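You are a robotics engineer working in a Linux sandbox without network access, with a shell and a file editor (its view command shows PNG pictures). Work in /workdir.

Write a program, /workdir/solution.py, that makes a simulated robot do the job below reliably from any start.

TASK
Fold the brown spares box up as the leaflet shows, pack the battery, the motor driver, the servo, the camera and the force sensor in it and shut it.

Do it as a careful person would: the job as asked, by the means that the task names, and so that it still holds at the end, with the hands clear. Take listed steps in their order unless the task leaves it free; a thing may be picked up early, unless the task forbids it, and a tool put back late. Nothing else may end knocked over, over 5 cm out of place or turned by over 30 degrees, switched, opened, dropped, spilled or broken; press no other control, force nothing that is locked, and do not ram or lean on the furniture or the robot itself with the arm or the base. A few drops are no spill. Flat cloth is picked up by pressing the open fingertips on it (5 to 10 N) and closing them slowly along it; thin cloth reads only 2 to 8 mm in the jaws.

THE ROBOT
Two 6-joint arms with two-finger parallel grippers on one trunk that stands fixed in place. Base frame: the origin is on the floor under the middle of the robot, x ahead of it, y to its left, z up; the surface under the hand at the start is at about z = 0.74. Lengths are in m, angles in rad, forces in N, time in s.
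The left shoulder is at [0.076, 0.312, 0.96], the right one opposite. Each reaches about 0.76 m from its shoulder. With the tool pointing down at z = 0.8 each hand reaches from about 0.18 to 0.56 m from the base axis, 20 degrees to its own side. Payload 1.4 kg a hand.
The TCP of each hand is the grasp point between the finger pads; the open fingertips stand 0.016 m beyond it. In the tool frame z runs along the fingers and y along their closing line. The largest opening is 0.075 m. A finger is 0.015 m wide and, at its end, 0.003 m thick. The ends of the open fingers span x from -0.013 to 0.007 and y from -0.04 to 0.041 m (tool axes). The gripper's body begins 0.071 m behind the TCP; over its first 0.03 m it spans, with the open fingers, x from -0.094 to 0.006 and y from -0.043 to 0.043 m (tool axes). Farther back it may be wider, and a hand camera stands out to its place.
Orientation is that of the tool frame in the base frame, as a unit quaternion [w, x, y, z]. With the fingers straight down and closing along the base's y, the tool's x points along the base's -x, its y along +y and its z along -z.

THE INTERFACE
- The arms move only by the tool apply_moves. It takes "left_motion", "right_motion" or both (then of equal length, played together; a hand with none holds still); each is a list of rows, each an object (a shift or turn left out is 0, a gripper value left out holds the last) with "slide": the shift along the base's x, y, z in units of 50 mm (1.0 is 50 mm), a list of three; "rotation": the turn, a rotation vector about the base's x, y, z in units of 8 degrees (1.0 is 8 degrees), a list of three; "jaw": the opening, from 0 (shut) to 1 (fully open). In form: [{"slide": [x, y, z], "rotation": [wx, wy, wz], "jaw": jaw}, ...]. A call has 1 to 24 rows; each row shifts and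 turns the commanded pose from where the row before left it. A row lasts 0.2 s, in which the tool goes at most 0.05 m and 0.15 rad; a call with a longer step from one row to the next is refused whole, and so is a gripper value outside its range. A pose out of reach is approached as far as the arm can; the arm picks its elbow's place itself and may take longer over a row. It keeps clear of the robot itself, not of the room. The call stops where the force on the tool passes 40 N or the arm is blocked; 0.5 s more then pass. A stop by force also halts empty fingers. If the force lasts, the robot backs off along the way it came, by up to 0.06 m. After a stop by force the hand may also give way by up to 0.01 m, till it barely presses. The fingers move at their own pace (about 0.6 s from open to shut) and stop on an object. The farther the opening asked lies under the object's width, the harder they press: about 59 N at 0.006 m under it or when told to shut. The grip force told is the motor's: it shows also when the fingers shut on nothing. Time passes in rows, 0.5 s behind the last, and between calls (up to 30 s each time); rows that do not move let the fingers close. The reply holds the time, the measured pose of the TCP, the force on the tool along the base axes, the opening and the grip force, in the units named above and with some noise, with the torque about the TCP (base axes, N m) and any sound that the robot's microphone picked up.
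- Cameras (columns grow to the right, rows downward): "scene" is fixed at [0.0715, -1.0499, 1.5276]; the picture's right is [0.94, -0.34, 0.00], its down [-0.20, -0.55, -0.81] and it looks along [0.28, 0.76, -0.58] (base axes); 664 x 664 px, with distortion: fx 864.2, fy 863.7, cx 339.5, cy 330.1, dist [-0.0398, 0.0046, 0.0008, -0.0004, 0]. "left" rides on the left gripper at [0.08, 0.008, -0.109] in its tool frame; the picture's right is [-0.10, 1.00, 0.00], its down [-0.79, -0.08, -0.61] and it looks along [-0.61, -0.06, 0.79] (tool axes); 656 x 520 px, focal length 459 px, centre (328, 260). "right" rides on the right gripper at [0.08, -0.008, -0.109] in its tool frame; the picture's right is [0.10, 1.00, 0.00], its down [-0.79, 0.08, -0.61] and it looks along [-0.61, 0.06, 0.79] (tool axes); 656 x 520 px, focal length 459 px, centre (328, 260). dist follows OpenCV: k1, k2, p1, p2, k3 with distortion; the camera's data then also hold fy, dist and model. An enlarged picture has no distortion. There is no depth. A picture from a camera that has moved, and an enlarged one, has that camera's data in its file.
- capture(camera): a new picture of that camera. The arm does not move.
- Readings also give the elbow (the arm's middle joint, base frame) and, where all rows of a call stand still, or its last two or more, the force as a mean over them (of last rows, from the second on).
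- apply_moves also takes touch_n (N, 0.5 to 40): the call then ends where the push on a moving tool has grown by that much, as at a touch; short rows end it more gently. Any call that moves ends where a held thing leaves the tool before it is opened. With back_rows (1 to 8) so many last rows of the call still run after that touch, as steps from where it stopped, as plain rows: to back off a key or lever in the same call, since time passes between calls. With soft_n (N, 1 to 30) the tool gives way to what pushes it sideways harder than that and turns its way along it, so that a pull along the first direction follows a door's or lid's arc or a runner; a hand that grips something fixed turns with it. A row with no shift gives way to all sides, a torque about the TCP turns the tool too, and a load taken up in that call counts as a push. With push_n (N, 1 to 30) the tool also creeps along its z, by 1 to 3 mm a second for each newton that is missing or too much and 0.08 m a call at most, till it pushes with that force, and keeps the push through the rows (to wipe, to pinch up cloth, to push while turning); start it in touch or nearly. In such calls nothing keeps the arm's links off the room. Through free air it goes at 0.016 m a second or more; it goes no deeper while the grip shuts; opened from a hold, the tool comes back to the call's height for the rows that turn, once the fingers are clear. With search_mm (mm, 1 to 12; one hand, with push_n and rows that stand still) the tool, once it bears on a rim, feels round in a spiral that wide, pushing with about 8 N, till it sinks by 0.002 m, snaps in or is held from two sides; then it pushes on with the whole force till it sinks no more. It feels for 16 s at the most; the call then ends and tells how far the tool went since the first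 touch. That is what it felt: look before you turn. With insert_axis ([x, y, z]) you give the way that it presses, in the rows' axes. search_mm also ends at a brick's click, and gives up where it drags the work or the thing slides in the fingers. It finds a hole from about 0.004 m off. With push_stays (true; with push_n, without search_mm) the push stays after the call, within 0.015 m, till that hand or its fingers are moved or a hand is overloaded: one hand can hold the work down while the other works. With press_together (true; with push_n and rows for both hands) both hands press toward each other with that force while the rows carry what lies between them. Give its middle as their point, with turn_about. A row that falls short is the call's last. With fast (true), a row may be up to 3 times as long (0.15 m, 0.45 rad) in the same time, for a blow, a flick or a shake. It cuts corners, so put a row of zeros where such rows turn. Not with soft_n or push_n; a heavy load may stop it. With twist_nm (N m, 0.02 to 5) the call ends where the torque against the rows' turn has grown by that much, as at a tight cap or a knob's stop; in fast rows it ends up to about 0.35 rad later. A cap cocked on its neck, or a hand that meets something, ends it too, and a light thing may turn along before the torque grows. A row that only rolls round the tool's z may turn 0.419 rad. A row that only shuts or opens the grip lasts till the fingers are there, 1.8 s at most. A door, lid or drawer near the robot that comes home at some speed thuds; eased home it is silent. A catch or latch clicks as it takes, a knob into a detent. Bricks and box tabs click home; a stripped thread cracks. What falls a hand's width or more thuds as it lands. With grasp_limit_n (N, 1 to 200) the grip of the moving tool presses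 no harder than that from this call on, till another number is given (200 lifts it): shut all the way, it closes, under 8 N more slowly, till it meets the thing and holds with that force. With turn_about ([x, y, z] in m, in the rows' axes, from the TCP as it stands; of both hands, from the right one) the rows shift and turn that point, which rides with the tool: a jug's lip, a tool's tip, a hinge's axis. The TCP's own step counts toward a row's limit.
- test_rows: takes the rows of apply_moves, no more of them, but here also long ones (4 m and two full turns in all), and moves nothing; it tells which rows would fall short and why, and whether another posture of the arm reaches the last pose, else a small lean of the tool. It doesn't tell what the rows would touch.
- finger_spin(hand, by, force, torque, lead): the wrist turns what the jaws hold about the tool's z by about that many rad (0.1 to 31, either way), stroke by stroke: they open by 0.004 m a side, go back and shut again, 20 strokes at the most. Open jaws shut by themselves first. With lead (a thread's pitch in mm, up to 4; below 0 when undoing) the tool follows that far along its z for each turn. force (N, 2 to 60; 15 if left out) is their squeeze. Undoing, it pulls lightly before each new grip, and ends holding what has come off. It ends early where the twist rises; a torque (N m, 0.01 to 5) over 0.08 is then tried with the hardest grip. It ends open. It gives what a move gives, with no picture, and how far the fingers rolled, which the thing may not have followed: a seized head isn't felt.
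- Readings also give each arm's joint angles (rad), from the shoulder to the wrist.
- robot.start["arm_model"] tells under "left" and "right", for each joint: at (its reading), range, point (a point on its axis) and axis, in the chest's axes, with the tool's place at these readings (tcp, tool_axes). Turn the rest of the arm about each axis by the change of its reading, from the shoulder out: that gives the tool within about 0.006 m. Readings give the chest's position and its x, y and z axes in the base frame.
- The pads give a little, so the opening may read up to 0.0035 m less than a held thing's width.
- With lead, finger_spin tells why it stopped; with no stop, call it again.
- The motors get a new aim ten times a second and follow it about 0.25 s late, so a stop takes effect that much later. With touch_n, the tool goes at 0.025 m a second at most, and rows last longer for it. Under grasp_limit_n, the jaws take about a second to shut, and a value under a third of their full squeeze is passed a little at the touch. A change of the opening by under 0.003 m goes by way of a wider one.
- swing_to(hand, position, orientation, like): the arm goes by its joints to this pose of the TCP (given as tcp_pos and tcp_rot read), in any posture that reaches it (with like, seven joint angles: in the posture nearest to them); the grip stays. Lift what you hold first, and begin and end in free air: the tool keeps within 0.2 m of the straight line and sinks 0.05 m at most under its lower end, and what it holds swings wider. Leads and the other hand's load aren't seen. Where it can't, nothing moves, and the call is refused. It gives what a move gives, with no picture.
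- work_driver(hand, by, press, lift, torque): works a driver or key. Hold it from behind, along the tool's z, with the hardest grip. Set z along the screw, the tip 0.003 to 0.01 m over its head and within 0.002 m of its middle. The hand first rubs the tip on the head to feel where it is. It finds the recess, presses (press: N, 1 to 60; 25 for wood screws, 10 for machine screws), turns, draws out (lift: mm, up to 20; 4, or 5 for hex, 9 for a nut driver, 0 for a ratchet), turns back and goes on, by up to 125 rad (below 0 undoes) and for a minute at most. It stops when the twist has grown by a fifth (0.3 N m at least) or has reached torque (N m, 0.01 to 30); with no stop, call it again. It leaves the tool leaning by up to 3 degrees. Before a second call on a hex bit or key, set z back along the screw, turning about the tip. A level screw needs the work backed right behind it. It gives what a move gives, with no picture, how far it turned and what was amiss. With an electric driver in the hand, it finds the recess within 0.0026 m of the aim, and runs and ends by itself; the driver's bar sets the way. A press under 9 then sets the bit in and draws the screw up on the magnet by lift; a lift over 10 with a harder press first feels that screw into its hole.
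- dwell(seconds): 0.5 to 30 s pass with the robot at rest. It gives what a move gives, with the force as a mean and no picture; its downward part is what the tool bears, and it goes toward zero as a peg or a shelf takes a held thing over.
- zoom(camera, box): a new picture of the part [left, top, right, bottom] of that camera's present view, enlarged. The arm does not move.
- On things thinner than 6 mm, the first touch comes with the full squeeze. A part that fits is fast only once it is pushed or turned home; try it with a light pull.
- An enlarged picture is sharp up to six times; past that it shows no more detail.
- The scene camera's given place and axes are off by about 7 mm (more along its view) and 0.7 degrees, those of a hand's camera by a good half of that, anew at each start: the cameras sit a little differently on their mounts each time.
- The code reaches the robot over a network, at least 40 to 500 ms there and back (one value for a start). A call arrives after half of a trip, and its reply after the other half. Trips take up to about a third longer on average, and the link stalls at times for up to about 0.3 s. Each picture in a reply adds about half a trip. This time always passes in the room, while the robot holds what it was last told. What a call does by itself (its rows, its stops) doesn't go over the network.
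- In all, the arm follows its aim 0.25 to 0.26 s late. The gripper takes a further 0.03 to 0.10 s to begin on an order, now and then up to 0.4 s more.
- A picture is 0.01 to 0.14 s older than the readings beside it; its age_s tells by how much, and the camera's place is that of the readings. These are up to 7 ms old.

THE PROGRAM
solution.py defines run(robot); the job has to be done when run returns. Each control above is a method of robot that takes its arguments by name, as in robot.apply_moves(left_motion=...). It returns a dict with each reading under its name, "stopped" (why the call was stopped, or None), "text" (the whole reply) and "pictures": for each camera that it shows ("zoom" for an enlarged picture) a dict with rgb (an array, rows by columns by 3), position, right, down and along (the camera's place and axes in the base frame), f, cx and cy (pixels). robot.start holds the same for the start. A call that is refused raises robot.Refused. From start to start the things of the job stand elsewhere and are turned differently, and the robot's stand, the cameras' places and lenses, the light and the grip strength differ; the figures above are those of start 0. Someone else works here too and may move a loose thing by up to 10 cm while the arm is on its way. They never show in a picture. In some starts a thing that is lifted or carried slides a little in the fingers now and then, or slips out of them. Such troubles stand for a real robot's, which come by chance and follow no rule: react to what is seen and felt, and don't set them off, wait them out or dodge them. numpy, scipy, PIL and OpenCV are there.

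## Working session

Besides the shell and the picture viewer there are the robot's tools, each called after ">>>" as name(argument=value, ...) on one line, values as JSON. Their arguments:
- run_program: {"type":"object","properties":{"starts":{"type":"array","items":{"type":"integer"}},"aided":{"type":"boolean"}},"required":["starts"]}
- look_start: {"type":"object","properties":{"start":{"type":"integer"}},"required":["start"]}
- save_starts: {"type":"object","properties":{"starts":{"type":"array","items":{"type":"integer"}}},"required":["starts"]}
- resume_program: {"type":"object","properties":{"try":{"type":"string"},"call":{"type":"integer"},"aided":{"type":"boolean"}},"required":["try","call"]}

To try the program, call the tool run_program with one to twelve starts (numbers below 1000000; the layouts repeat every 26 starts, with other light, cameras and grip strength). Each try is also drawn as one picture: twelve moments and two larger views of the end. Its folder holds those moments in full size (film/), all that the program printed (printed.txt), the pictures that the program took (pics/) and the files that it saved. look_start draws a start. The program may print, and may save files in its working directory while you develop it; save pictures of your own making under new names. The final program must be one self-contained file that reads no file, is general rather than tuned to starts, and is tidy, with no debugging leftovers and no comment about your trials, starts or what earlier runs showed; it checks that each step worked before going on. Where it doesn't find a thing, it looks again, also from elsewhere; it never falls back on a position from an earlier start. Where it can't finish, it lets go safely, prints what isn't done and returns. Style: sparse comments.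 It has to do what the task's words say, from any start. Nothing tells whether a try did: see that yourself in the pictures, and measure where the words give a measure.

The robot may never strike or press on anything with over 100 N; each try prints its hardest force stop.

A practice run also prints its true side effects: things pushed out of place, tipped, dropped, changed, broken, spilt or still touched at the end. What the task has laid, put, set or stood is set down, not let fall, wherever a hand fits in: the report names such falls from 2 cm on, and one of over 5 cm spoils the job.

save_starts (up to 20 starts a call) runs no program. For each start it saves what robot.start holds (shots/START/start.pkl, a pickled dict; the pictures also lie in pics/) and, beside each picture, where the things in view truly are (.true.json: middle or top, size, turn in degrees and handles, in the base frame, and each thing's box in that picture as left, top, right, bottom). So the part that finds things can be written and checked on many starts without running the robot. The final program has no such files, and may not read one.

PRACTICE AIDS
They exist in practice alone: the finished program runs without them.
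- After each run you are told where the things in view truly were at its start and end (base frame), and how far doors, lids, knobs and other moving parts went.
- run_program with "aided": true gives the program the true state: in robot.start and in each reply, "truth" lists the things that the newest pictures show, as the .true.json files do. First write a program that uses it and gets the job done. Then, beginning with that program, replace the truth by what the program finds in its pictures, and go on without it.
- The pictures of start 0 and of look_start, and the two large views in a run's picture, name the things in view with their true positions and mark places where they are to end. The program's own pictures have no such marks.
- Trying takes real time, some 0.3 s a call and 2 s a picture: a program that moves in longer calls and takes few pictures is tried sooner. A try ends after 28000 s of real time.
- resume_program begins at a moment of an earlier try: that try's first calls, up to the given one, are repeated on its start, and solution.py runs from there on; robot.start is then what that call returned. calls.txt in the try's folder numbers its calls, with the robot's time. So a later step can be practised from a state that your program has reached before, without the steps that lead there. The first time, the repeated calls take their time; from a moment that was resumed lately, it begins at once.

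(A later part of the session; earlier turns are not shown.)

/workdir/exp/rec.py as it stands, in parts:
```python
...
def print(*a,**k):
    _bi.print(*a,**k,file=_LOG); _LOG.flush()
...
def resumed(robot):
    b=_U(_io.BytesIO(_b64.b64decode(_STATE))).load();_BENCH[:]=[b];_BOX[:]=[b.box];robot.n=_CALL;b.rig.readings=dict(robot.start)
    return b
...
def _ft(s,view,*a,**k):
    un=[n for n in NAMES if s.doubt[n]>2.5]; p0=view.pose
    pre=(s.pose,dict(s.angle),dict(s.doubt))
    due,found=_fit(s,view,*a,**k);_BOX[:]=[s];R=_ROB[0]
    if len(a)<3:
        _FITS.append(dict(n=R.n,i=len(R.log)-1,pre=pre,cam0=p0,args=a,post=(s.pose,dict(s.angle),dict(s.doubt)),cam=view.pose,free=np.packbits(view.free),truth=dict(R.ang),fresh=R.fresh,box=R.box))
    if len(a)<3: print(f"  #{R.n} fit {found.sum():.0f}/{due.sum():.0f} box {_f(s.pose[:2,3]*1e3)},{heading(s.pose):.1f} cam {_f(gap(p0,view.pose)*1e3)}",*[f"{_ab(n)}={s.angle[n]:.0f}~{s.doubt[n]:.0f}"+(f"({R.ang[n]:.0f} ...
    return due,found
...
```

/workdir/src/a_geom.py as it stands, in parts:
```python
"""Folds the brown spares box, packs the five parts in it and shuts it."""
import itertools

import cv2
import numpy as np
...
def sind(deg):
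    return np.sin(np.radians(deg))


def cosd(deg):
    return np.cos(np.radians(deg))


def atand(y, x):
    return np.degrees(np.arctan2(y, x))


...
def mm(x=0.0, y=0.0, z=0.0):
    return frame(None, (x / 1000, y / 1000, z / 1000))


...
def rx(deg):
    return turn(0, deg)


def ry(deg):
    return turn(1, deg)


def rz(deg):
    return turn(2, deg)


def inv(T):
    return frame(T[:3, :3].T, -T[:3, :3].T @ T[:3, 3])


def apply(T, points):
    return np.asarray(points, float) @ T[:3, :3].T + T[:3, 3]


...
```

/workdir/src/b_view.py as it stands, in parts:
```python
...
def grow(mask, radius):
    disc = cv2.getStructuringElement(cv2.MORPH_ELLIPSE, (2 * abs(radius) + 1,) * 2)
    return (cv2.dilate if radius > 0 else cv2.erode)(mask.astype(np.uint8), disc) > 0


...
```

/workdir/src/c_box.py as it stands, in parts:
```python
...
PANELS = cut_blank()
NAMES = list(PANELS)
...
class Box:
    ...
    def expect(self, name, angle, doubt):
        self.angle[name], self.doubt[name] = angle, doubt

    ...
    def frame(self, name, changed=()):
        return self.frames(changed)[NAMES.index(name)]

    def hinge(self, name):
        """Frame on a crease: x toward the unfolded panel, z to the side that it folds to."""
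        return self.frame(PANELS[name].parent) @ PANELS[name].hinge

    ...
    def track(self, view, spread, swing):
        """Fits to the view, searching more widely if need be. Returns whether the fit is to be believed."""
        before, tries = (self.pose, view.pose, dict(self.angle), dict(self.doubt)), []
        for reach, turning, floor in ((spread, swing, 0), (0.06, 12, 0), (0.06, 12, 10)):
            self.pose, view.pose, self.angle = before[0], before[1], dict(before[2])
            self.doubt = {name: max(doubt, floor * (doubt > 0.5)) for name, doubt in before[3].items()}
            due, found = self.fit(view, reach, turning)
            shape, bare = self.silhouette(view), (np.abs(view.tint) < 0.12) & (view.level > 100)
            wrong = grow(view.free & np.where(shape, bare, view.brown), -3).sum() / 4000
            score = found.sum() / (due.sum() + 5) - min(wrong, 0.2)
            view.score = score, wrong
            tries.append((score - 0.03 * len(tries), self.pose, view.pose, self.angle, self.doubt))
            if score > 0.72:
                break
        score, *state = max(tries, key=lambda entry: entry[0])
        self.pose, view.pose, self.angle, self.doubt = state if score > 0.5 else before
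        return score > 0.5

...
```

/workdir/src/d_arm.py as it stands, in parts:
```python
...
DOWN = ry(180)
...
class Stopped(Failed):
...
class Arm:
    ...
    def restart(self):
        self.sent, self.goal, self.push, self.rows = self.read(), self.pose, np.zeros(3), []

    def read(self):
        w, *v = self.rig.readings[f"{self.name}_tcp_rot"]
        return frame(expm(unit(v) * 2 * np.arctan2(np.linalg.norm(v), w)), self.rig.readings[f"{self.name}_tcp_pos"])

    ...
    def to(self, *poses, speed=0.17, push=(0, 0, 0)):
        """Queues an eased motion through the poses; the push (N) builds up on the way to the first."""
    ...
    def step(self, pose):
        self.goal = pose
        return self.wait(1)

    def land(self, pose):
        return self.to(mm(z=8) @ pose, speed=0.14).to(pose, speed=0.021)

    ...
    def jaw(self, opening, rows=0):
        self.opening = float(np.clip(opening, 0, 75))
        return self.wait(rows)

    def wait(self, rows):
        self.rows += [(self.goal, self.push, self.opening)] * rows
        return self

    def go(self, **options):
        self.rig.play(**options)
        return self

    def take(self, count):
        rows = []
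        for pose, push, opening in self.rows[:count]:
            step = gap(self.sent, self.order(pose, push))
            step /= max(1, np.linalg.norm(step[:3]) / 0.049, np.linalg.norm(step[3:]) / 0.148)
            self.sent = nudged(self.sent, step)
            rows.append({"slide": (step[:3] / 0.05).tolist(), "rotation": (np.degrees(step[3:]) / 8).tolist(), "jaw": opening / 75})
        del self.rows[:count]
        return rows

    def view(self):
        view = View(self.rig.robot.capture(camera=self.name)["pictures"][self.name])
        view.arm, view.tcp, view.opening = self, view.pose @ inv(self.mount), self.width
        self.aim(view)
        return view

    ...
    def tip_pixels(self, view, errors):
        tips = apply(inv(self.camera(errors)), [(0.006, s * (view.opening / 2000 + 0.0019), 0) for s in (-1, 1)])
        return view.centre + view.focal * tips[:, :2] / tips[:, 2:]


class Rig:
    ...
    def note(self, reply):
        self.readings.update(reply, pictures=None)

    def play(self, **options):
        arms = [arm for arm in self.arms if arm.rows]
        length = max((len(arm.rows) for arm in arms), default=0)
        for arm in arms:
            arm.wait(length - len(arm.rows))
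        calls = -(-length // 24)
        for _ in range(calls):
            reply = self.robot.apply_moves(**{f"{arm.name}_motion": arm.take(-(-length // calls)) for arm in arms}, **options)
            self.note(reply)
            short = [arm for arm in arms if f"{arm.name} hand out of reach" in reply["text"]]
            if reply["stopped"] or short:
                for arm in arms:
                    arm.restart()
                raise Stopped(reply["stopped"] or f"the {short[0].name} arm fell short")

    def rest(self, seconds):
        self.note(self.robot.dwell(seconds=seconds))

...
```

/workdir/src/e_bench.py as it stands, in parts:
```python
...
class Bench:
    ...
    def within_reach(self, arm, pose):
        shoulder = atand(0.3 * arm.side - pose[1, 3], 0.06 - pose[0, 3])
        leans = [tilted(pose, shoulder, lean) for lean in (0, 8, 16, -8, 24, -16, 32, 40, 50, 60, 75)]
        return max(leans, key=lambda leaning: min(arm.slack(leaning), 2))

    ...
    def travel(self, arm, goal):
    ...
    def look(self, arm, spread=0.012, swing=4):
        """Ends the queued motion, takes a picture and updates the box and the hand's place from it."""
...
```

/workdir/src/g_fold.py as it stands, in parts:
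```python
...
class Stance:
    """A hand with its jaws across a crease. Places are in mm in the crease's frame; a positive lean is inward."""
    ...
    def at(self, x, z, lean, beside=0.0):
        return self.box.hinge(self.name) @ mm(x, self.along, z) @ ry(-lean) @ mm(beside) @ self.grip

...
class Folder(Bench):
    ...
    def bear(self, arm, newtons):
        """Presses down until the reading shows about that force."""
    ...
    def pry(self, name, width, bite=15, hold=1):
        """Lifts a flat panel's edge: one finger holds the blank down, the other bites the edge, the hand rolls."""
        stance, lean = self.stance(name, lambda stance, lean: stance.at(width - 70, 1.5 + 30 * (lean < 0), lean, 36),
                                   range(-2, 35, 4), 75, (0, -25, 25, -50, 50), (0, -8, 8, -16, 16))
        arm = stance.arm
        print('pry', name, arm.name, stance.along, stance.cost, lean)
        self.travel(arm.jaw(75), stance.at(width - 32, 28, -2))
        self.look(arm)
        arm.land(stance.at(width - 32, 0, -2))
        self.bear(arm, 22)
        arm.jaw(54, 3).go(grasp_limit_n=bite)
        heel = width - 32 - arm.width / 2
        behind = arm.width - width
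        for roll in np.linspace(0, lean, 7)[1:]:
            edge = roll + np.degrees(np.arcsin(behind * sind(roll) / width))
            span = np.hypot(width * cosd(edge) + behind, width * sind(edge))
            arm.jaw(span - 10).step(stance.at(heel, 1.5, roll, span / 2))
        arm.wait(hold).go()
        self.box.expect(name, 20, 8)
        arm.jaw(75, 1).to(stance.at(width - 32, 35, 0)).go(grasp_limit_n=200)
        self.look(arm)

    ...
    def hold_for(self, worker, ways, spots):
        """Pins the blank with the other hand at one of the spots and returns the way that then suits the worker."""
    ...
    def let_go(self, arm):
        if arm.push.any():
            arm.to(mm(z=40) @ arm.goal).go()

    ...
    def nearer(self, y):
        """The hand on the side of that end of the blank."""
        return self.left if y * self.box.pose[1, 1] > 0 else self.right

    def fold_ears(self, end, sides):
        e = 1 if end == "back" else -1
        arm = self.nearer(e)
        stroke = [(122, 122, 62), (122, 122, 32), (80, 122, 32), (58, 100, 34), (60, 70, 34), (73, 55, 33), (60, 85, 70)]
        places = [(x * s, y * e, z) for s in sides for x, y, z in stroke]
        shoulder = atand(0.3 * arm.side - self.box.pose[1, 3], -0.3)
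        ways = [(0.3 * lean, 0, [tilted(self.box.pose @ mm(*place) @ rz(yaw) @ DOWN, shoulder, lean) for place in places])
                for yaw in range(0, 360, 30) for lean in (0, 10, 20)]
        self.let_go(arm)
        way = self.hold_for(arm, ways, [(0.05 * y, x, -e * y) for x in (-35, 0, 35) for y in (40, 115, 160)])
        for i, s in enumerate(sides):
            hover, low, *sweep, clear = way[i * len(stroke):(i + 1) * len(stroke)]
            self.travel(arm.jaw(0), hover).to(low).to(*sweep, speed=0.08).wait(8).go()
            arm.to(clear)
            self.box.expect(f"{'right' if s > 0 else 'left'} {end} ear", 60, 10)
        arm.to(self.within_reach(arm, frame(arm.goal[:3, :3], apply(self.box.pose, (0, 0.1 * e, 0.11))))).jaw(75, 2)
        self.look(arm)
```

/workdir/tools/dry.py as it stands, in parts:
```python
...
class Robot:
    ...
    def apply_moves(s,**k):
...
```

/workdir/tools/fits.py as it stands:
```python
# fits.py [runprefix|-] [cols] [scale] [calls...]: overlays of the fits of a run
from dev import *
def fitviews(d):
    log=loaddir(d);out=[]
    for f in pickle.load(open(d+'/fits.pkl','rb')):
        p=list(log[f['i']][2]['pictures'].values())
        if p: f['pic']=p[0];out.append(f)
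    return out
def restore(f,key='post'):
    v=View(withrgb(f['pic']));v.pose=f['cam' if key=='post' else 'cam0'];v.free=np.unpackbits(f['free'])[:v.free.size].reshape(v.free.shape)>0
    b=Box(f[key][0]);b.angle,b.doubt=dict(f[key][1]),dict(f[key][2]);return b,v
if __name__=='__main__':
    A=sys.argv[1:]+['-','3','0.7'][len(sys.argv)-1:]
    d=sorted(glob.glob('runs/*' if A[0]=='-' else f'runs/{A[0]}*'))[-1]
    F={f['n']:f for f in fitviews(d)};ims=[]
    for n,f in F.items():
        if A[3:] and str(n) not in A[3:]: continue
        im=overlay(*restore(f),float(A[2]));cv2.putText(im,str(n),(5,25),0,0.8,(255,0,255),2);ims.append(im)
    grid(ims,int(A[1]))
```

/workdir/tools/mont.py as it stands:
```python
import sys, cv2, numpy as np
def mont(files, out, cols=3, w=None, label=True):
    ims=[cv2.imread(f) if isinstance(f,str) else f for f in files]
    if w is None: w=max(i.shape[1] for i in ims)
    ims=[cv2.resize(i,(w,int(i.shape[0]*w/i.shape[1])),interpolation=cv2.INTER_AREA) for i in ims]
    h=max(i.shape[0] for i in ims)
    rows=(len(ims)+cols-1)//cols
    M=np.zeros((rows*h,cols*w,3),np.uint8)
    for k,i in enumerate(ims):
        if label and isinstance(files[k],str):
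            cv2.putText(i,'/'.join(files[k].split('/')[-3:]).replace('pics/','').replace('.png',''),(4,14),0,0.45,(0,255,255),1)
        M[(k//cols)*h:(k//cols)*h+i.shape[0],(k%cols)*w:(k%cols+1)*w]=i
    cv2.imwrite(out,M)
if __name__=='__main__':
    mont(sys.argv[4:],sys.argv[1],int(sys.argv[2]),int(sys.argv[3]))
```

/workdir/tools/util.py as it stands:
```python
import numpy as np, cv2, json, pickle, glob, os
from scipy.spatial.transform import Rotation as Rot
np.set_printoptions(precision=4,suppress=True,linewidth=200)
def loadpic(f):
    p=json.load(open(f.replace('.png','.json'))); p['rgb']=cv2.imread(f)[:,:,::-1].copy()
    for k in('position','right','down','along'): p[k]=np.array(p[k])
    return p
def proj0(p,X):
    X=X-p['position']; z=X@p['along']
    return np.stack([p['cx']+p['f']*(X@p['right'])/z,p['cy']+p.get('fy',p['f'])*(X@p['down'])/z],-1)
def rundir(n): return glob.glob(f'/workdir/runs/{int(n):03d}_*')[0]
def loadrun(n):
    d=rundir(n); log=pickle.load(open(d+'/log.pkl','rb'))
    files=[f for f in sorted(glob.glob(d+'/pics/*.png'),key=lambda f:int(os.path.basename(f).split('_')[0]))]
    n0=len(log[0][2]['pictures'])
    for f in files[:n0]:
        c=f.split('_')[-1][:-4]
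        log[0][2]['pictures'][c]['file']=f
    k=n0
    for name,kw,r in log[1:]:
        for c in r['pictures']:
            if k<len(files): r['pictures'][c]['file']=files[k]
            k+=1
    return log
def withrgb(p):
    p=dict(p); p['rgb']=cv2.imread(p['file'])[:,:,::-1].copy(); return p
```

View /workdir/v/a.png

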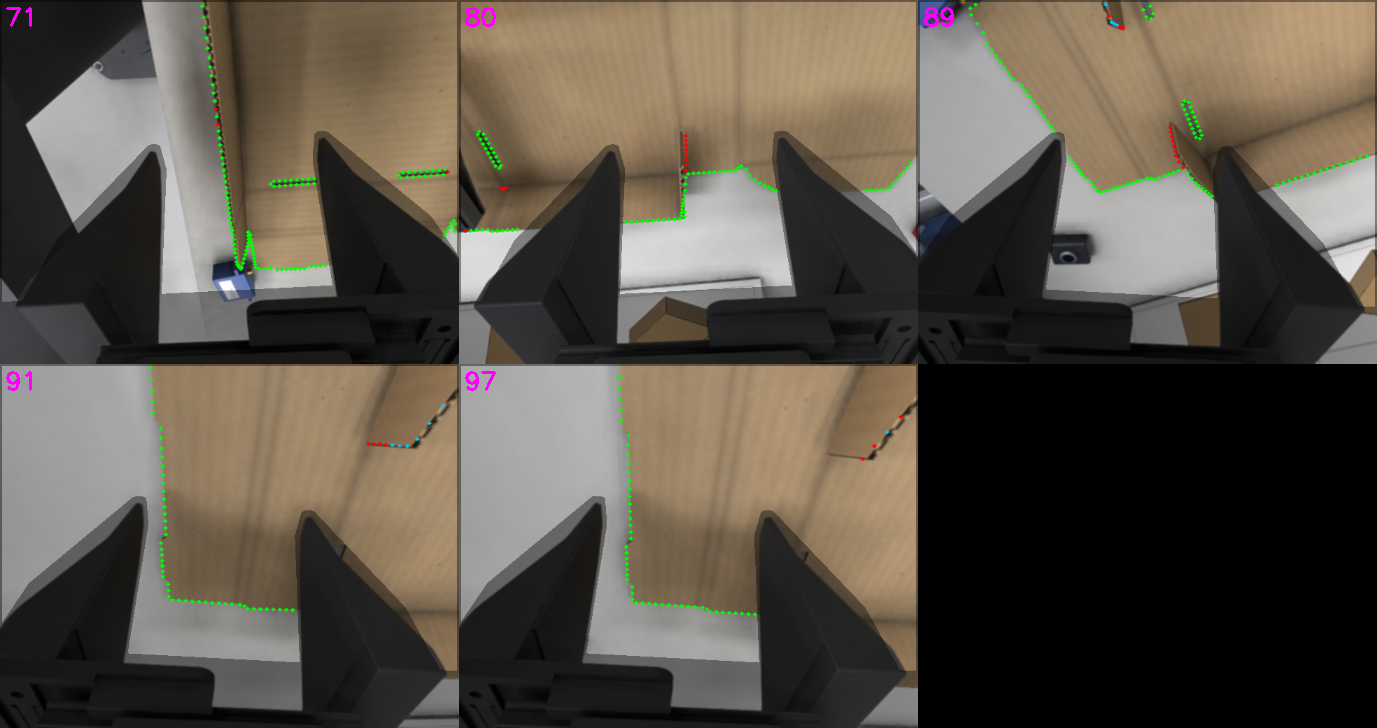

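```bash
cd /workdir && ./py <<'E'
p='src/g_fold.py';s=open(p).read()
a=s.index("    def fold_ears")
s=s[:a]+'''    def fold_ear(self, side, end):
        """Takes the ear loosely between the fingers and turns it in with the wrist."""
        name, e = f"{side} {end} ear", 1 if end == "back" else -1
        arm = self.nearer(e)

        def fork(angle, flip, wall, sway, z=0):
            ear = self.box.frame(name, {name: angle, f"{side} side": wall}) @ PANELS[name].hinge
            return mm(z=z) @ ear @ rx(-90 if ear[2, 1] > 0 else 90) @ mm(27, 0, 4) @ ry(sway) @ rz(flip) @ DOWN

        ways = [(0.5 * (start + 145 - stop) + abs(wall - 82) + 0.3 * abs(sway), 15,
                 [fork(start, flip, wall, sway, 30)] + [fork(angle, flip, wall, sway) for angle in np.linspace(start, stop, 6)])
                for start, stop, flip, wall, sway in itertools.product((0, 20), (145, 125), (0, 180), (82, 90), (0, -12, 12))]
        self.let_go(arm)
        hover, low, *turning = self.hold_for(arm, ways, [(0.05 * y, x, -e * y) for x in (-35, 0, 35) for y in (40, 115, 160)])
        self.travel(arm.jaw(34), hover).to(low, speed=0.12).jaw(5, 1).to(*turning).wait(6).go()
        arm.to(*turning[-2:1:-1]).jaw(20).to(self.within_reach(arm, mm(z=50) @ turning[2])).jaw(75, 1)
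        self.box.expect(name, 65, 10)
        self.look(arm)

    def raise_front(self):
        box = self.box
        arm = self.nearer(-1)
        stance = Stance(box, arm, "front wall", 0, 90, 0)
        x, _, z = apply(inv(box.hinge("front wall")) @ box.frame("inner wall"), (0, -0.1875, 0)) * 1000
        depth, start = min(z, 18), atand(z, x - 51)
        self.travel(arm.jaw(45), stance.at(x + 5, z + 12, -8, -22))
        arm.land(stance.at(x + 5 - depth * sind(8), z - depth, -8, -22))
        arm.to(stance.at(x - depth * sind(8), z - depth, -8, -8), speed=0.12).jaw(0, 1).go()
        for s in np.linspace(0, 1, 6)[1:]:
            roll = start + (35 - start) * s
            total = 88 * s + roll
            x, z = 48 * cosd(88 * s) + 7 * cosd(total - roll / 2) + 46 * cosd(total), 48 * sind(88 * s) + 7 * sind(total - roll / 2) + 46 * sind(total)
            lean = max(total - 90, -8)
            arm.to(stance.at(x + depth * sind(lean), z - depth * cosd(lean), lean, -depth / np.tan(np.radians(total - lean)) / 2), speed=0.06, push=(0, 0, -3)).go()
        self.rig.rest(3)
        arm.to(stance.at(28, 70, 0)).jaw(75, 1).to(stance.at(28, 125, 0))
        for name, angle in (("front wall", 45), ("wall top", 12), ("inner wall", 12)):
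            box.expect(name, angle, 6)
        self.look(arm)


'''
s=s.replace("stance.at(width - 32, 28, -2)","stance.at(width - 32, 28, -4)").replace("stance.at(width - 32, 0, -2)","stance.at(width - 32, 0.5, -3.5)").replace("arm.jaw(54, 3).go(grasp_limit_n=bite)","arm.jaw(50).step(stance.at(width - 32, 0, -2)).wait(2).go(grasp_limit_n=bite)")
open(p,'w').write(s)
p='src/c_box.py';s=open(p).read()
s=s.replace("            wrong = grow(view.free & np.where(shape, bare, view.brown), -3)","            wrong = grow(view.free & np.where(shape, bare, view.brown & np.isin(patches, patches[shape])), -3)")
s=s.replace("        for reach, turning, floor in","        _, patches = cv2.connectedComponents(grow(view.brown, -2).astype(np.uint8))\n        for reach, turning, floor in").replace("view.brown & np.isin(patches, patches[shape])","(patches > 0) & np.isin(patches, patches[shape])")
open(p,'w').write(s)
p='exp/rec.py';s=open(p).read()
s=s.replace("""if n in R.ang else '') for n in NAMES if n in un or abs(s.angle[n]-R.ang.get(n,s.angle[n]))>3])""","""if n in R.fresh else '') for n in NAMES[1:] if n in un or n in R.fresh and abs(s.angle[n]-R.ang[n])>4])""")
open(p,'w').write(s)
E
cat > exp/f2.py <<'E'
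def run(robot):
    b=resumed(robot);b.look(b.left)
    b.pry('wall top',53,25,25)
    for e in('back','front'):
        for s in('right','left'): b.fold_ear(s,e)
    b.raise_front()
E
./mk f2 030 70
```

```text
(no output)
```

>>> resume_program(try="030_start7", call=70, aided=true)

```text
start 7: the program ran to its end; ended at 199 s after 17 calls; force stops 0; side effects: spares front is still touched; spares right back ear is still touched; picture: runs/032_start7/film.png
truly, at the start (base frame, m): brown spares box middle [0.429, -0.003, 0.741], turned 4.0 degrees; battery middle [0.605, 0.455, 0.749], turned 95.0 degrees; brown spares box inside top [0.428, -0.001, 0.743], turned 4.0 degrees; motor driver middle [0.534, 0.351, 0.749], turned -92.0 degrees; servo middle [0.293, -0.195, 0.75], turned -96.0 degrees; camera middle [0.519, -0.249, 0.75], turned -110.0 degrees; force sensor middle [0.336, 0.433, 0.749], turned -4.0 degrees; brown spares box left lid wing middle [0.309, 0.209, 0.741], turned to 0.0 degrees (shut 90.0, open 0.0); brown spares box lid middle [0.415, 0.213, 0.741], turned to 0.0 degrees (shut 90.0, open 0.0); brown spares box left back ear middle [0.306, 0.099, 0.741], turned to 0.0 degrees (shut 90.0, open 0.0); brown spares box lid flap middle [0.408, 0.313, 0.741], turned to 0.0 degrees (shut 90.0, open 0.0); brown spares box back wall middle [0.421, 0.107, 0.741], turned to -0.0 degrees (shut 90.0, open 0.0); brown spares box right lid wing middle [0.52, 0.223, 0.741], turned to 0.0 degrees (shut 90.0, open 0.0); brown spares box left side middle [0.313, -0.011, 0.741], turned to 0.0 degrees (shut 90.0, open 0.0); brown spares box right back ear middle [0.537, 0.114, 0.741], turned to 0.0 degrees (shut 90.0, open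 0.0); top tool chest drawer middle [0.611, -0.7, 0.872], slid to 0.0 (shut 0.0, open 0.375)
truly, at the end (base frame, m): brown spares box middle [0.368, 0.003, 0.741], turned 2.0 degrees; battery middle [0.605, 0.455, 0.749], turned 95.0 degrees; brown spares box inside top [0.368, 0.004, 0.743], turned 2.0 degrees; motor driver middle [0.534, 0.351, 0.749], turned -92.0 degrees; servo middle [0.27, -0.201, 0.75], turned -75.0 degrees; camera middle [0.519, -0.249, 0.75], turned -110.0 degrees; force sensor middle [0.336, 0.433, 0.749], turned -4.0 degrees; brown spares box right back ear middle [0.441, 0.071, 0.769], turned to 131.6 degrees (shut 90.0, open 0.0); brown spares box front wall middle [0.373, -0.108, 0.741], turned to -0.0 degrees (shut 90.0, open 0.0); brown spares box wall top middle [0.374, -0.135, 0.742], turned to 1.0 degrees (shut 90.0, open 0.0); brown spares box inner wall middle [0.375, -0.162, 0.742], turned to -0.6 degrees (shut 90.0, open 0.0); brown spares box left front ear middle [0.276, -0.114, 0.765], turned to -0.9 degrees (shut 90.0, open 0.0); brown spares box right side middle [0.463, 0.007, 0.765], turned to 80.2 degrees (shut 90.0, open 0.0); brown spares box back wall middle [0.363, 0.113, 0.741], turned to 0.0 degrees (shut 90.0, open 0.0); brown spares box right front ear middle [0.469, -0.106, 0.765], turned to -0.8 degrees (shut 90.0, open 0.0); brown spares box left side middle [0.272, -0.001, 0.765], turned to 79.6 degrees (shut 90.0, open 0.0)
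truly, parts that move: brown spares box left lid wing turns from 90 (shut) to 0 (open) degrees: 0 at the start, 0 to 0.1 on the way, 0.1 at the end; brown spares box lid turns from 90 (shut) to 0 (open) degrees: 0 at the start, 0 to 0 on the way, 0 at the end; brown spares box left back ear turns from 90 (shut) to 0 (open) degrees: 0 at the start, -0.9 to 0 on the way, -0.9 at the end; brown spares box lid flap turns from 90 (shut) to 0 (open) degrees: 0 at the start, 0 to 0 on the way, 0 at the end; brown spares box back wall turns from 90 (shut) to 0 (open) degrees: -0 at the start, -0.1 to -0 on the way, 0 at the end; brown spares box right lid wing turns from 90 (shut) to 0 (open) degrees: 0 at the start, 0 to 0.1 on the way, 0.1 at the end; brown spares box left side turns from 90 (shut) to 0 (open) degrees: 0 at the start, 0 to 79.7 on the way, 79.6 at the end; brown spares box right back ear turns from 90 (shut) to 0 (open) degrees: 0 at the start, -1 to 135.2 on the way, 131.6 at the end
```

```bash
cd /workdir; ./lg; ./py tools/fits.py - 4 0.6 2>&1 | tail -1
```

```text
#70 t154 | box 369,-1,2 ls=80 rs=76 rbe=-1
  #71 fit 115/123 box 374,6,4.1 cam 0,-0,-2,9,-0,-0 ls=76~1(80)
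   score [0.81 0.09]
pry wall top right 0 0.0 34
#72 t158 l -47,368,200 d 0,2,3 F 5,-0,0 w74.5 | box 369,-1,2
#73 t161 r 0,-155,30 d -1,-4,-2 F -2,-2,1 w74.9 | box 369,-1,2
  #74 fit 74/81 box 371,6,4.1 cam -0,0,0,0,-2,0
   score [0.74 0.12]
#75 t163 r 0,-155,2 d -1,-5,-1 F 1,1,21 w74.9 | box 369,-1,2
#76 t165 r 0,-155,2 d -2,-3,-1 F 3,-3,21 w62.0 | box 369,-4,2
#78 t172 r -0,-149,20 d -0,-2,-3 F -1,-2,12 w49.2 | box 369,-2,2
#79 t175 r 0,-155,37 d -2,-2,-1 F 4,2,-2 w75.3 | box 368,2,2 wt=1
#79 t175 | box 368,2,2
  #80 fit 72/84 box 372,8,3.9 cam 0,0,-0,2,0,-0 wt=-1~1(1)
  #80 fit 71/84 box 371,8,3.9 cam 0,0,-0,2,0,0 wt=-1~1(1)
  #80 fit 70/84 box 371,8,3.9 cam 0,-0,0,3,2,-0 wt=-0~1(1) rs=71~6(76) ls=76~10(80)
   score [0.68 0.1 ]
hold 20 281 0.04526119616830976 False
#82 t183 r -35,-115,3 d -2,-3,-1 F -5,-3,26 w74.6 | box 368,2,2
#83 t184 r -35,-115,3 d -2,-3,0 F -3,-4,20 w74.5 | box 368,2,2
#86 t197 l 80,61,32 d -2,3,1 F 3,-2,1 w5.6 | box 368,3,2 rs=80 rbe=135
   !! 87 ['stopped in row 4 (left hand): the held thing left the tool; the commanded pose is now the measured one']
#87 t198 l 77,66,33 d 0,0,0 F 3,-3,0 w5.1 | box 368,3,2 rbe=132
Traceback (most recent call last):
  File "solution.py", line 1130, in run
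    try: _run(R)
         ~~~~^^^
  File "solution.py", line 1056, in run
    for s in('right','left'): b.fold_ear(s,e)
                              ~~~~~~~~~~^^^^^
  File "solution.py", line 1028, in fold_ear
    self.look(arm)
    ~~~~~~~~~^^^^^
  File "solution.py", line 817, in look
    self.rig.play()
    ~~~~~~~~~~~~~^^
  File "solution.py", line 1095, in _p
    try: _play(s,**k)
         ~~~~~^^^^^^^
  File "solution.py", line 694, in play
    raise Stopped(reply["stopped"] or f"the {short[0].name} arm fell short")
<run_path>.Stopped: stopped in row 4 (left hand): the held thing left the tool; the commanded pose is now the measured one
```

```bash
cd /workdir && ./py <<'E'
from dev import *
log=pickle.load(open('runs/032_start7/log.pkl','rb'));print(repr(log[-1][2]['stopped']),log[-1][2].keys())
p='src/d_arm.py';s=open(p).read()
s=s.replace("        del self.rows[:count]\n","")
a=s.index("    def play(");b=s.index("    def rest(")
s=s[:a]+'''    def play(self, carrying=False, **options):
        """Runs what both arms have queued. Card easing in the jaws stops a call, too, but not the motion."""
        arms = [arm for arm in self.arms if arm.rows]
        left = max((len(arm.rows) for arm in arms), default=0)
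        for arm in arms:
            arm.wait(left - len(arm.rows))
        while left:
            count = int(np.ceil(left / np.ceil(left / 24)))
            reply = self.robot.apply_moves(**{f"{arm.name}_motion": arm.take(count) for arm in arms}, **options)
            self.note(reply)
            trouble = reply["stopped"] or "hand out of reach" in reply["text"] and "an arm fell short"
            eased = re.search(r"row (\\d+).*held thing left", reply["text"])
            if trouble and (carrying or not eased):
                for arm in arms:
                    arm.restart()
                raise Stopped(trouble)
            count = max(1, int(eased[1])) if eased else count
            left -= count
            for arm in arms:
                arm.rows, arm.sent = arm.rows[count:], arm.read() if eased else arm.sent

'''+s[b:]
open(p,'w').write(s)
p='src/a_geom.py';s=open(p).read().replace("import itertools\n","import itertools\nimport re\n");open(p,'w').write(s)
E
cat > exp/f2.py <<'E'
def zoom(arm):
    v=type('V',(),dict(opening=arm.width,centre=np.array([328,260]),focal=np.array([459,459])))
    for u,w in arm.tip_pixels(v,arm.errors): arm.rig.robot.zoom(camera=arm.name,box=[int(u-60),int(w-40),int(u+60),int(w+55)])
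def run(robot):
    b=resumed(robot);b.look(b.left);arm=b.right;width=53;lean=34
    stance=Stance(b.box,arm,'wall top',0,90,0)
    b.travel(arm.jaw(75), stance.at(width - 32, 28, -4))
    b.look(arm)
    arm.land(stance.at(width - 32, 0.5, -3.5));b.bear(arm, 22);zoom(arm)
    arm.jaw(50).step(stance.at(width - 32, 0, -2)).wait(2).go(grasp_limit_n=25);zoom(arm)
    heel = width - 32 - arm.width / 2;span=arm.width
    for roll in (4,10,18):
        arm.step(stance.at(heel, 1.5, roll, span / 2)).go();zoom(arm)
E
./mk f2 030 70
```

```text
'stopped in row 4 (left hand): the held thing left the tool; the commanded pose is now the measured one' dict_keys(['stopped', 'text', 't', 'left_tcp_pos', 'left_tcp_rot', 'left_ft_force', 'left_torque', 'left_grip_width', 'left_grasp_force', 'left_joint angles', 'left_elbow', 'right_tcp_pos', 'right_tcp_rot', 'right_ft_force', 'right_torque', 'right_grip_width', 'right_grasp_force', 'right_joint angles', 'right_elbow', "left joints allow a turn about the tool's z of", 'chest position', 'chest axes', 'stopped in row 4 (left hand)', 'truth', 'pictures'])
```

>>> resume_program(try="030_start7", call=70, aided=true)

```text
start 7: the program ran to its end; ended at 169 s after 19 calls; force stops 0; side effects: spares front is still touched; spares inner is still touched; picture: runs/033_start7/film.png
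truly, at the start (base frame, m): brown spares box middle [0.429, -0.003, 0.741], turned 4.0 degrees; battery middle [0.605, 0.455, 0.749], turned 95.0 degrees; brown spares box inside top [0.428, -0.001, 0.743], turned 4.0 degrees; motor driver middle [0.534, 0.351, 0.749], turned -92.0 degrees; servo middle [0.293, -0.195, 0.75], turned -96.0 degrees; camera middle [0.519, -0.249, 0.75], turned -110.0 degrees; force sensor middle [0.336, 0.433, 0.749], turned -4.0 degrees; brown spares box left lid wing middle [0.309, 0.209, 0.741], turned to 0.0 degrees (shut 90.0, open 0.0); brown spares box lid middle [0.415, 0.213, 0.741], turned to 0.0 degrees (shut 90.0, open 0.0); brown spares box left back ear middle [0.306, 0.099, 0.741], turned to 0.0 degrees (shut 90.0, open 0.0); brown spares box lid flap middle [0.408, 0.313, 0.741], turned to 0.0 degrees (shut 90.0, open 0.0); brown spares box back wall middle [0.421, 0.107, 0.741], turned to -0.0 degrees (shut 90.0, open 0.0); brown spares box right lid wing middle [0.52, 0.223, 0.741], turned to 0.0 degrees (shut 90.0, open 0.0); brown spares box left side middle [0.313, -0.011, 0.741], turned to 0.0 degrees (shut 90.0, open 0.0); brown spares box right back ear middle [0.537, 0.114, 0.741], turned to 0.0 degrees (shut 90.0, open 0.0); top tool chest drawer middle [0.611, -0.7, 0.872], slid to 0.0 (shut 0.0, open 0.375)
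truly, at the end (base frame, m): brown spares box middle [0.369, -0.003, 0.742], turned 2.0 degrees; battery middle [0.605, 0.455, 0.749], turned 95.0 degrees; brown spares box inside top [0.369, -0.001, 0.743], turned 2.0 degrees; motor driver middle [0.534, 0.351, 0.749], turned -92.0 degrees; servo middle [0.27, -0.201, 0.75], turned -75.0 degrees; camera middle [0.519, -0.249, 0.75], turned -110.0 degrees; force sensor middle [0.336, 0.433, 0.749], turned -4.0 degrees; brown spares box inner wall middle [0.375, -0.165, 0.753], turned to 12.1 degrees (shut 90.0, open 0.0); brown spares box wall top middle [0.374, -0.141, 0.742], turned to 12.8 degrees (shut 90.0, open 0.0); brown spares box front wall middle [0.373, -0.114, 0.741], turned to -0.1 degrees (shut 90.0, open 0.0); brown spares box left front ear middle [0.277, -0.119, 0.765], turned to -0.9 degrees (shut 90.0, open 0.0); brown spares box right front ear middle [0.471, -0.111, 0.765], turned to -0.9 degrees (shut 90.0, open 0.0); brown spares box left side middle [0.273, -0.007, 0.765], turned to 79.7 degrees (shut 90.0, open 0.0); brown spares box right side middle [0.466, 0.001, 0.765], turned to 76.5 degrees (shut 90.0, open 0.0); brown spares box lid flap middle [0.356, 0.314, 0.742], turned to 0.0 degrees (shut 90.0, open 0.0); brown spares box back wall middle [0.364, 0.108, 0.742], turned to -0.0 degrees (shut 90.0, open 0.0)
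truly, parts that move: brown spares box left lid wing turns from 90 (shut) to 0 (open) degrees: 0 at the start, 0 to 0.1 on the way, 0.1 at the end; brown spares box lid turns from 90 (shut) to 0 (open) degrees: 0 at the start, 0 to 0 on the way, 0 at the end; brown spares box left back ear turns from 90 (shut) to 0 (open) degrees: 0 at the start, -0.9 to 0 on the way, -0.9 at the end; brown spares box lid flap turns from 90 (shut) to 0 (open) degrees: 0 at the start, 0 to 0 on the way, 0 at the end; brown spares box back wall turns from 90 (shut) to 0 (open) degrees: -0 at the start, -0 to -0 on the way, -0 at the end; brown spares box right lid wing turns from 90 (shut) to 0 (open) degrees: 0 at the start, 0 to 0.1 on the way, 0.1 at the end; brown spares box left side turns from 90 (shut) to 0 (open) degrees: 0 at the start, 0 to 79.7 on the way, 79.7 at the end; brown spares box right back ear turns from 90 (shut) to 0 (open) degrees: 0 at the start, -1 to 0 on the way, -1 at the end
```

```bash
cd /workdir; ./lg; python3 tools/mont.py v/a.png 4 360 $(ls $(ls -d runs/* | tail -1)/pics/*zoom*.png)
```

```text
#70 t154 | box 369,-1,2 ls=80 rs=76 rbe=-1
  #71 fit 115/123 box 374,6,4.1 cam 0,-0,-2,9,-0,-0 ls=76~1(80)
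   score [0.81 0.09]
#72 t158 l -47,368,200 d 0,2,3 F 5,-0,0 w74.5 | box 369,-1,2
#73 t161 r 0,-155,30 d -1,-4,-2 F -2,-2,1 w74.9 | box 369,-1,2
  #74 fit 74/81 box 371,6,4.1 cam -0,0,0,0,-2,0
   score [0.74 0.12]
#75 t163 r 0,-155,2 d -1,-4,-1 F 1,1,20 w75.0 | box 369,-1,2
#78 t165 r 0,-155,2 d -2,-2,-1 F 2,-4,20 w62.9 | box 369,-4,2
#81 t166 r -0,-155,5 d -2,-5,-1 F -0,-5,23 w55.4 | box 369,-3,2 wt=5 iw=5
#84 t167 r 0,-155,9 d -1,-5,-1 F 1,-4,19 w53.3 | box 369,-3,2 wt=8 iw=8
#87 t168 r -0,-154,13 d -1,-5,-2 F -2,-4,16 w52.9 | box 369,-3,2 wt=13 iw=12
```

View /workdir/v/a.png

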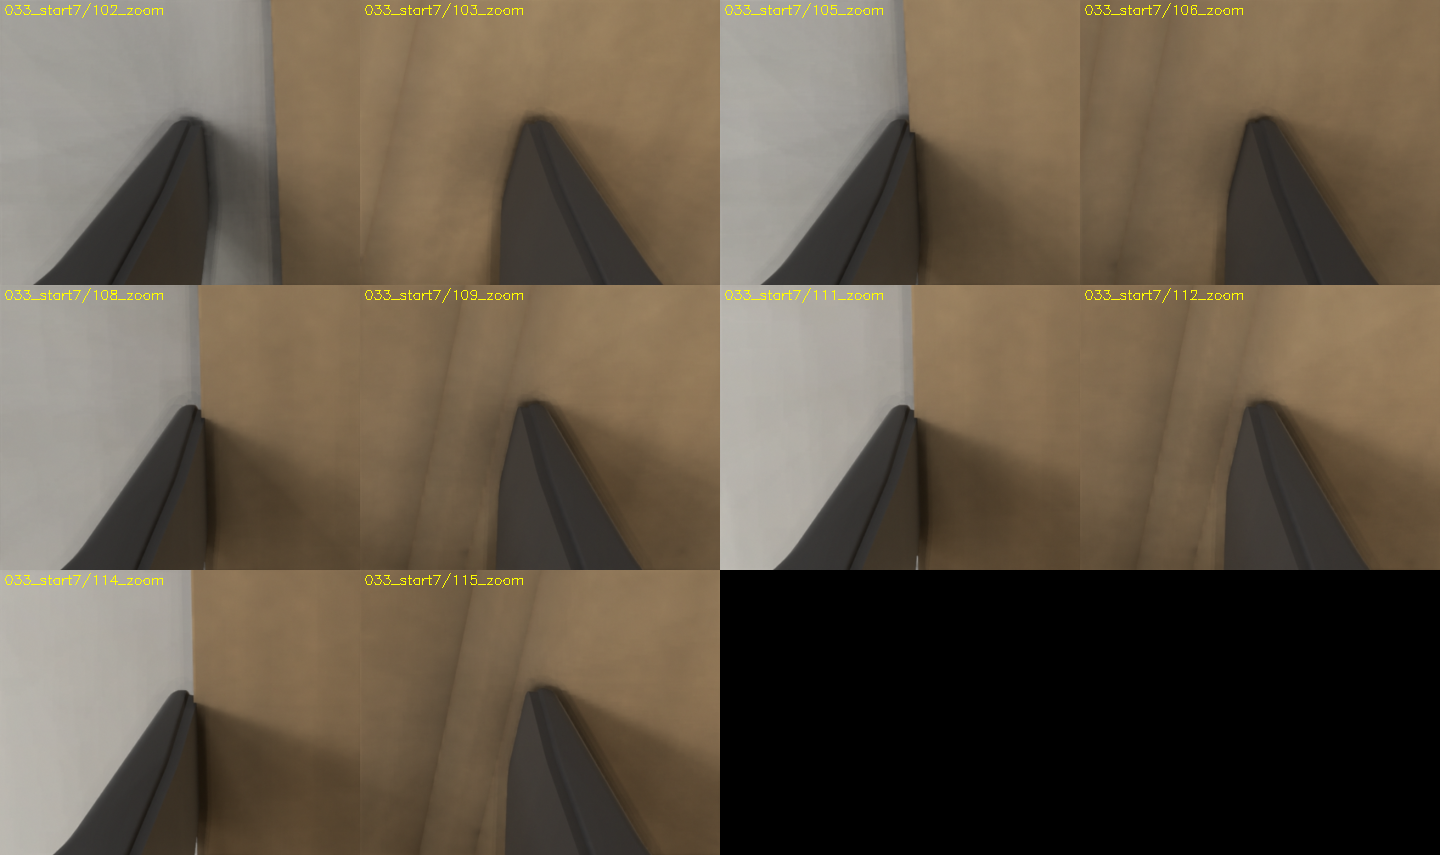

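```bash
cd /workdir && ./py <<'E'
p='src/g_fold.py';s=open(p).read()
a=s.index("        self.bear(arm, 22)\n        arm.jaw(50)");b=s.index("        arm.wait(hold).go()")
s=s[:a]+'''        self.bear(arm, 25)
        arm.jaw(width + 4).step(stance.at(width - 32, 0, -2)).wait(2).go(grasp_limit_n=bite)
        span = arm.width
        for roll in np.linspace(0, lean, 7)[1:]:
            arm.step(stance.at(width - 32 - span / 2, 1.5, roll, span / 2)).jaw(width - 8)
'''+s[b:]
s=s.replace("range(-2, 35, 4), 75","range(-2, 39, 4), 75")
s=s.replace("        self.box.expect(name, 20, 8)\n","        self.box.expect(name, 15, 6)\n        if name == 'wall top':\n            self.box.expect(name, 8, 2.4)\n            self.box.expect('inner wall', 8, 6)\n")
open(p,'w').write(s)
E
cat > exp/f2.py <<'E'
def run(robot):
    b=resumed(robot);b.look(b.left)
    b.pry('wall top',53,20,25)
    for e in('back','front'):
        for s in('right','left'): b.fold_ear(s,e)
    b.raise_front()
E
./mk f2 030 70
```

```text
(no output)
```

>>> resume_program(try="030_start7", call=70, aided=true)

```text
start 7: the program ran to its end; ended at 280 s after 45 calls; force stops 0; side effects: spares is still touched; spares back is still touched; spares lid is still touched; spares right back ear is still touched; picture: runs/034_start7/film.png
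truly, at the start (base frame, m): brown spares box middle [0.429, -0.003, 0.741], turned 4.0 degrees; battery middle [0.605, 0.455, 0.749], turned 95.0 degrees; brown spares box inside top [0.428, -0.001, 0.743], turned 4.0 degrees; motor driver middle [0.534, 0.351, 0.749], turned -92.0 degrees; servo middle [0.293, -0.195, 0.75], turned -96.0 degrees; camera middle [0.519, -0.249, 0.75], turned -110.0 degrees; force sensor middle [0.336, 0.433, 0.749], turned -4.0 degrees; brown spares box left lid wing middle [0.309, 0.209, 0.741], turned to 0.0 degrees (shut 90.0, open 0.0); brown spares box lid middle [0.415, 0.213, 0.741], turned to 0.0 degrees (shut 90.0, open 0.0); brown spares box left back ear middle [0.306, 0.099, 0.741], turned to 0.0 degrees (shut 90.0, open 0.0); brown spares box lid flap middle [0.408, 0.313, 0.741], turned to 0.0 degrees (shut 90.0, open 0.0); brown spares box back wall middle [0.421, 0.107, 0.741], turned to -0.0 degrees (shut 90.0, open 0.0); brown spares box right lid wing middle [0.52, 0.223, 0.741], turned to 0.0 degrees (shut 90.0, open 0.0); brown spares box left side middle [0.313, -0.011, 0.741], turned to 0.0 degrees (shut 90.0, open 0.0); brown spares box right back ear middle [0.537, 0.114, 0.741], turned to 0.0 degrees (shut 90.0, open 0.0); top tool chest drawer middle [0.611, -0.7, 0.872], slid to 0.0 (shut 0.0, open 0.375)
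truly, at the end (base frame, m): brown spares box middle [0.37, 0.003, 0.741], turned 2.0 degrees; battery middle [0.605, 0.455, 0.749], turned 95.0 degrees; brown spares box inside top [0.37, 0.005, 0.743], turned 2.0 degrees; motor driver middle [0.534, 0.351, 0.749], turned -92.0 degrees; camera middle [0.519, -0.249, 0.75], turned -110.0 degrees; brown spares box back wall middle [0.366, 0.114, 0.741], turned to 0.1 degrees (shut 90.0, open 0.0); brown spares box left back ear middle [0.288, 0.09, 0.774], turned to 75.5 degrees (shut 90.0, open 0.0); brown spares box right back ear middle [0.442, 0.103, 0.771], turned to 58.3 degrees (shut 90.0, open 0.0); brown spares box lid middle [0.362, 0.219, 0.741], turned to -0.0 degrees (shut 90.0, open 0.0); brown spares box right front ear middle [0.443, -0.085, 0.772], turned to 75.1 degrees (shut 90.0, open 0.0); brown spares box front wall middle [0.374, -0.108, 0.742], turned to 0.0 degrees (shut 90.0, open 0.0); brown spares box wall top middle [0.375, -0.135, 0.742], turned to 7.4 degrees (shut 90.0, open 0.0); brown spares box left front ear middle [0.271, -0.113, 0.763], turned to -1.0 degrees (shut 90.0, open 0.0); brown spares box left lid wing middle [0.257, 0.219, 0.742], turned to 0.1 degrees (shut 90.0, open 0.0); brown spares box left side middle [0.268, 0.0, 0.763], turned to 64.1 degrees (shut 90.0, open 0.0); brown spares box inner wall middle [0.376, -0.162, 0.746], turned to 0.1 degrees (shut 90.0, open 0.0)
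truly, parts that move: brown spares box left lid wing turns from 90 (shut) to 0 (open) degrees: 0 at the start, 0 to 0.1 on the way, 0.1 at the end; brown spares box lid turns from 90 (shut) to 0 (open) degrees: 0 at the start, -0.1 to 0 on the way, -0 at the end; brown spares box left back ear turns from 90 (shut) to 0 (open) degrees: 0 at the start, -0.9 to 139.6 on the way, 75.5 at the end; brown spares box lid flap turns from 90 (shut) to 0 (open) degrees: 0 at the start, 0 to 0 on the way, 0 at the end; brown spares box back wall turns from 90 (shut) to 0 (open) degrees: -0 at the start, -0.3 to 0.3 on the way, 0.1 at the end; brown spares box right lid wing turns from 90 (shut) to 0 (open) degrees: 0 at the start, 0 to 0.1 on the way, 0.1 at the end; brown spares box left side turns from 90 (shut) to 0 (open) degrees: 0 at the start, 0 to 82.8 on the way, 64.1 at the end; brown spares box right back ear turns from 90 (shut) to 0 (open) degrees: 0 at the start, -1 to 135.1 on the way, 58.3 at the end
```

```bash
cd /workdir; ./lg | grep -v score; ./py tools/fits.py - 4 0.6 2>&1 | tail -1
```

```text
#70 t154 | box 369,-1,2 ls=80 rs=76 rbe=-1
  #71 fit 115/123 box 374,6,4.1 cam 0,-0,-2,9,-0,-0 ls=76~1(80)
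pry wall top right 0 0.0 38
#72 t158 l -47,368,200 d 0,2,3 F 5,-0,0 w74.5 | box 369,-1,2
#73 t161 r 0,-155,30 d -1,-4,-2 F -4,-2,1 w74.9 | box 369,-1,2
  #74 fit 70/81 box 371,6,4.1 cam -0,0,-0,0,-2,0
  #74 fit 70/81 box 371,6,4.1 cam -0,0,-0,0,-2,0
  #74 fit 70/81 box 371,6,4.1 cam -0,0,0,1,-1,-0 rs=75~3(76) ls=76~10(80)
#75 t164 r -0,-155,2 d -0,-4,-1 F 2,2,24 w74.9 | box 369,-1,2
#76 t165 r -0,-155,2 d -2,-2,-2 F 4,-2,24 w64.1 | box 368,-4,2
#78 t172 r -0,-149,23 d 1,0,-6 F 3,2,13 w43.9 | box 368,-1,2 wt=10
#79 t175 r 0,-155,37 d -1,-1,-1 F 4,2,-2 w75.3 | box 368,4,2
#79 t175 | box 368,4,2
  #80 fit 66/83 box 370,10,3.9 cam 0,-0,1,3,4,-0 iw=2~2(0)
  #80 fit 66/83 box 370,10,3.9 cam 0,-0,1,3,4,-0 iw=2~2(0)
  #80 fit 66/83 box 370,10,3.9 cam 0,-0,0,2,5,-0 wt=3~5(10) iw=7~5(0) rs=75~3(76) ls=76~10(80)
hold 20 198 0.045546197296594274 False
#82 t183 r -35,-115,3 d -3,-3,0 F -3,-3,26 w74.7 | box 368,4,2
#83 t184 r -35,-115,3 d -3,-2,1 F -5,-5,24 w74.4 | box 368,4,2
#86 t197 l 80,61,32 d -2,2,1 F -4,2,-0 w5.4 | box 368,4,2 rs=81 rbe=135
   !! 87 ['stopped in row 4 (left hand): the held thing left the tool; the commanded pose is now the measured one']
#88 t201 l 69,85,83 d 0,2,-3 F -2,1,-1 w74.8 | box 368,4,2 rs=77 rbe=74
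  #89 fit 66/79 box 370,10,4.1 cam -0,-0,-1,3,1,-0 rbe=73~1(74)
hold 8 199 0.05520915561558488 False
#90 t204 r -35,-115,43 d 2,4,7 F 1,0,-2 w75.0 | box 368,4,2
#92 t210 r 0,-115,3 d 1,3,0 F -2,-1,7 w75.0 | box 368,4,2 wt=2 iw=-1
#93 t212 r 0,-115,3 d 1,4,-1 F -1,-2,20 w75.0 | box 368,4,2 wt=1
#95 t222 l -80,61,32 d -1,1,1 F 1,-1,0 w5.1 | box 367,4,2 ls=77 lbe=140
#96 t227 l -69,81,83 d 0,-1,0 F -1,2,1 w74.7 | box 367,4,2 lbe=76
  #97 fit 178/209 box 373,10,4.4 cam 0,0,-2,1,-5,-0 lbe=75~1(76)
#98 t229 r -4,-115,43 d 1,5,5 F 0,0,-2 w75.0 | box 367,4,2 wt=7 iw=0
hold 12 213 0.03532836740039328 False
#99 t234 l 0,115,3 d -2,2,-2 F -0,1,14 w74.6 | box 370,3,2 rbe=60
#100 t235 l 0,115,3 d -3,2,-3 F -1,2,22 w74.6 | box 370,3,2
#103 t248 r 80,-61,32 d 0,3,8 F -3,-2,-0 w5.1 | box 370,3,2 rbe=59 rfe=139
#104 t252 r 69,-85,83 d 2,5,4 F 1,1,-1 w74.7 | box 370,3,2 rs=75 rfe=75
  #105 fit 82/97 box 376,10,3.7 cam -0,0,-1,-3,-1,0 rfe=72~1(75) rbe=73~1(58)
hold 14 215 0.04907599843852546 True
#107 t263 r -74,-68,33 d 2,5,7 F -0,-2,-0 w4.1 | box 370,3,2 ls=64 lfe=-1
#108 t267 r -69,-87,83 d 2,5,5 F 1,0,-2 w74.5 | box 370,3,2
  #109 fit 111/236 box 375,8,3.8 cam 0,0,-2,-8,1,-0 rbe=72~1(58) ls=74~1(64) lfe=65~10(-1)
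  #109 fit 111/236 box 374,8,3.8 cam 0,0,-2,-8,1,-0 rbe=72~1(58) ls=74~1(64) lfe=65~10(-1)
  #109 fit 157/223 box 364,10,3.5 cam 0,0,-4,-1,15,0 wt=10~6(7) iw=-8~7(0) rs=72~1 rfe=73~1 rbe=71~1(58) ls=79~10(64) lfe=65~10(-1) lbe=75~10(76)
#110 t273 r 0,-179,3 d 2,4,8 F -2,1,0 w0.3 | box 370,3,2
#111 t275 r 0,-177,37 d 1,3,3 F -0,1,-2 w0.3 | box 370,3,2
#112 t276 r 0,-158,67 d 3,3,2 F -0,-1,-3 w0.3 | box 370,3,2
#113 t277 r 0,-130,87 d 3,5,3 F -2,-1,-1 w0.3 | box 370,3,2
#114 t279 r 0,-96,96 d 3,5,4 F -5,-4,0 w0.3 | box 370,3,2
   !! 115 ['right hand out of reach, approached as far as the arm can: row 3 (row 3: joint 4 at its end (1 is at the shoulder); short by 0.005 m and 0.052 rad)']
#115 t280 r 2,-71,97 d 0,0,0 F -6,-5,0 w0.3 | box 370,3,2
Traceback (most recent call last):
  File "solution.py", line 1136, in run
    try: _run(R)
         ~~~~^^^
  File "solution.py", line 1063, in run
    b.raise_front()
    ~~~~~~~~~~~~~^^
  File "solution.py", line 1050, in raise_front
    arm.to(stance.at(x + depth * sind(lean), z - depth * cosd(lean), lean, -depth / np.tan(np.radians(total - lean)) / 2), speed=0.06, push=(0, 0, -3)).go()
    ~~~~~~~~~~~~~~~~~~~~~~~~~~~~~~~~~~~~~~~~~~~~~~~~~~~~~~~~~~~~~~~~~~~~~~~~~~~~~~~~~~~~~~~~~~~~~~~~~~~~~~~~~~~~~~~~~~~~~~~~~~~~~~~~~~~~~~~~~~~~~~~~~~~~~~^^
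  File "solution.py", line 636, in go
    self.rig.play(**options)
    ~~~~~~~~~~~~~^^^^^^^^^^^
  File "solution.py", line 1101, in _p
    try: _play(s,**k)
         ~~~~~^^^^^^^
  File "solution.py", line 696, in play
    raise Stopped(trouble)
<run_path>.Stopped: an arm fell short
```

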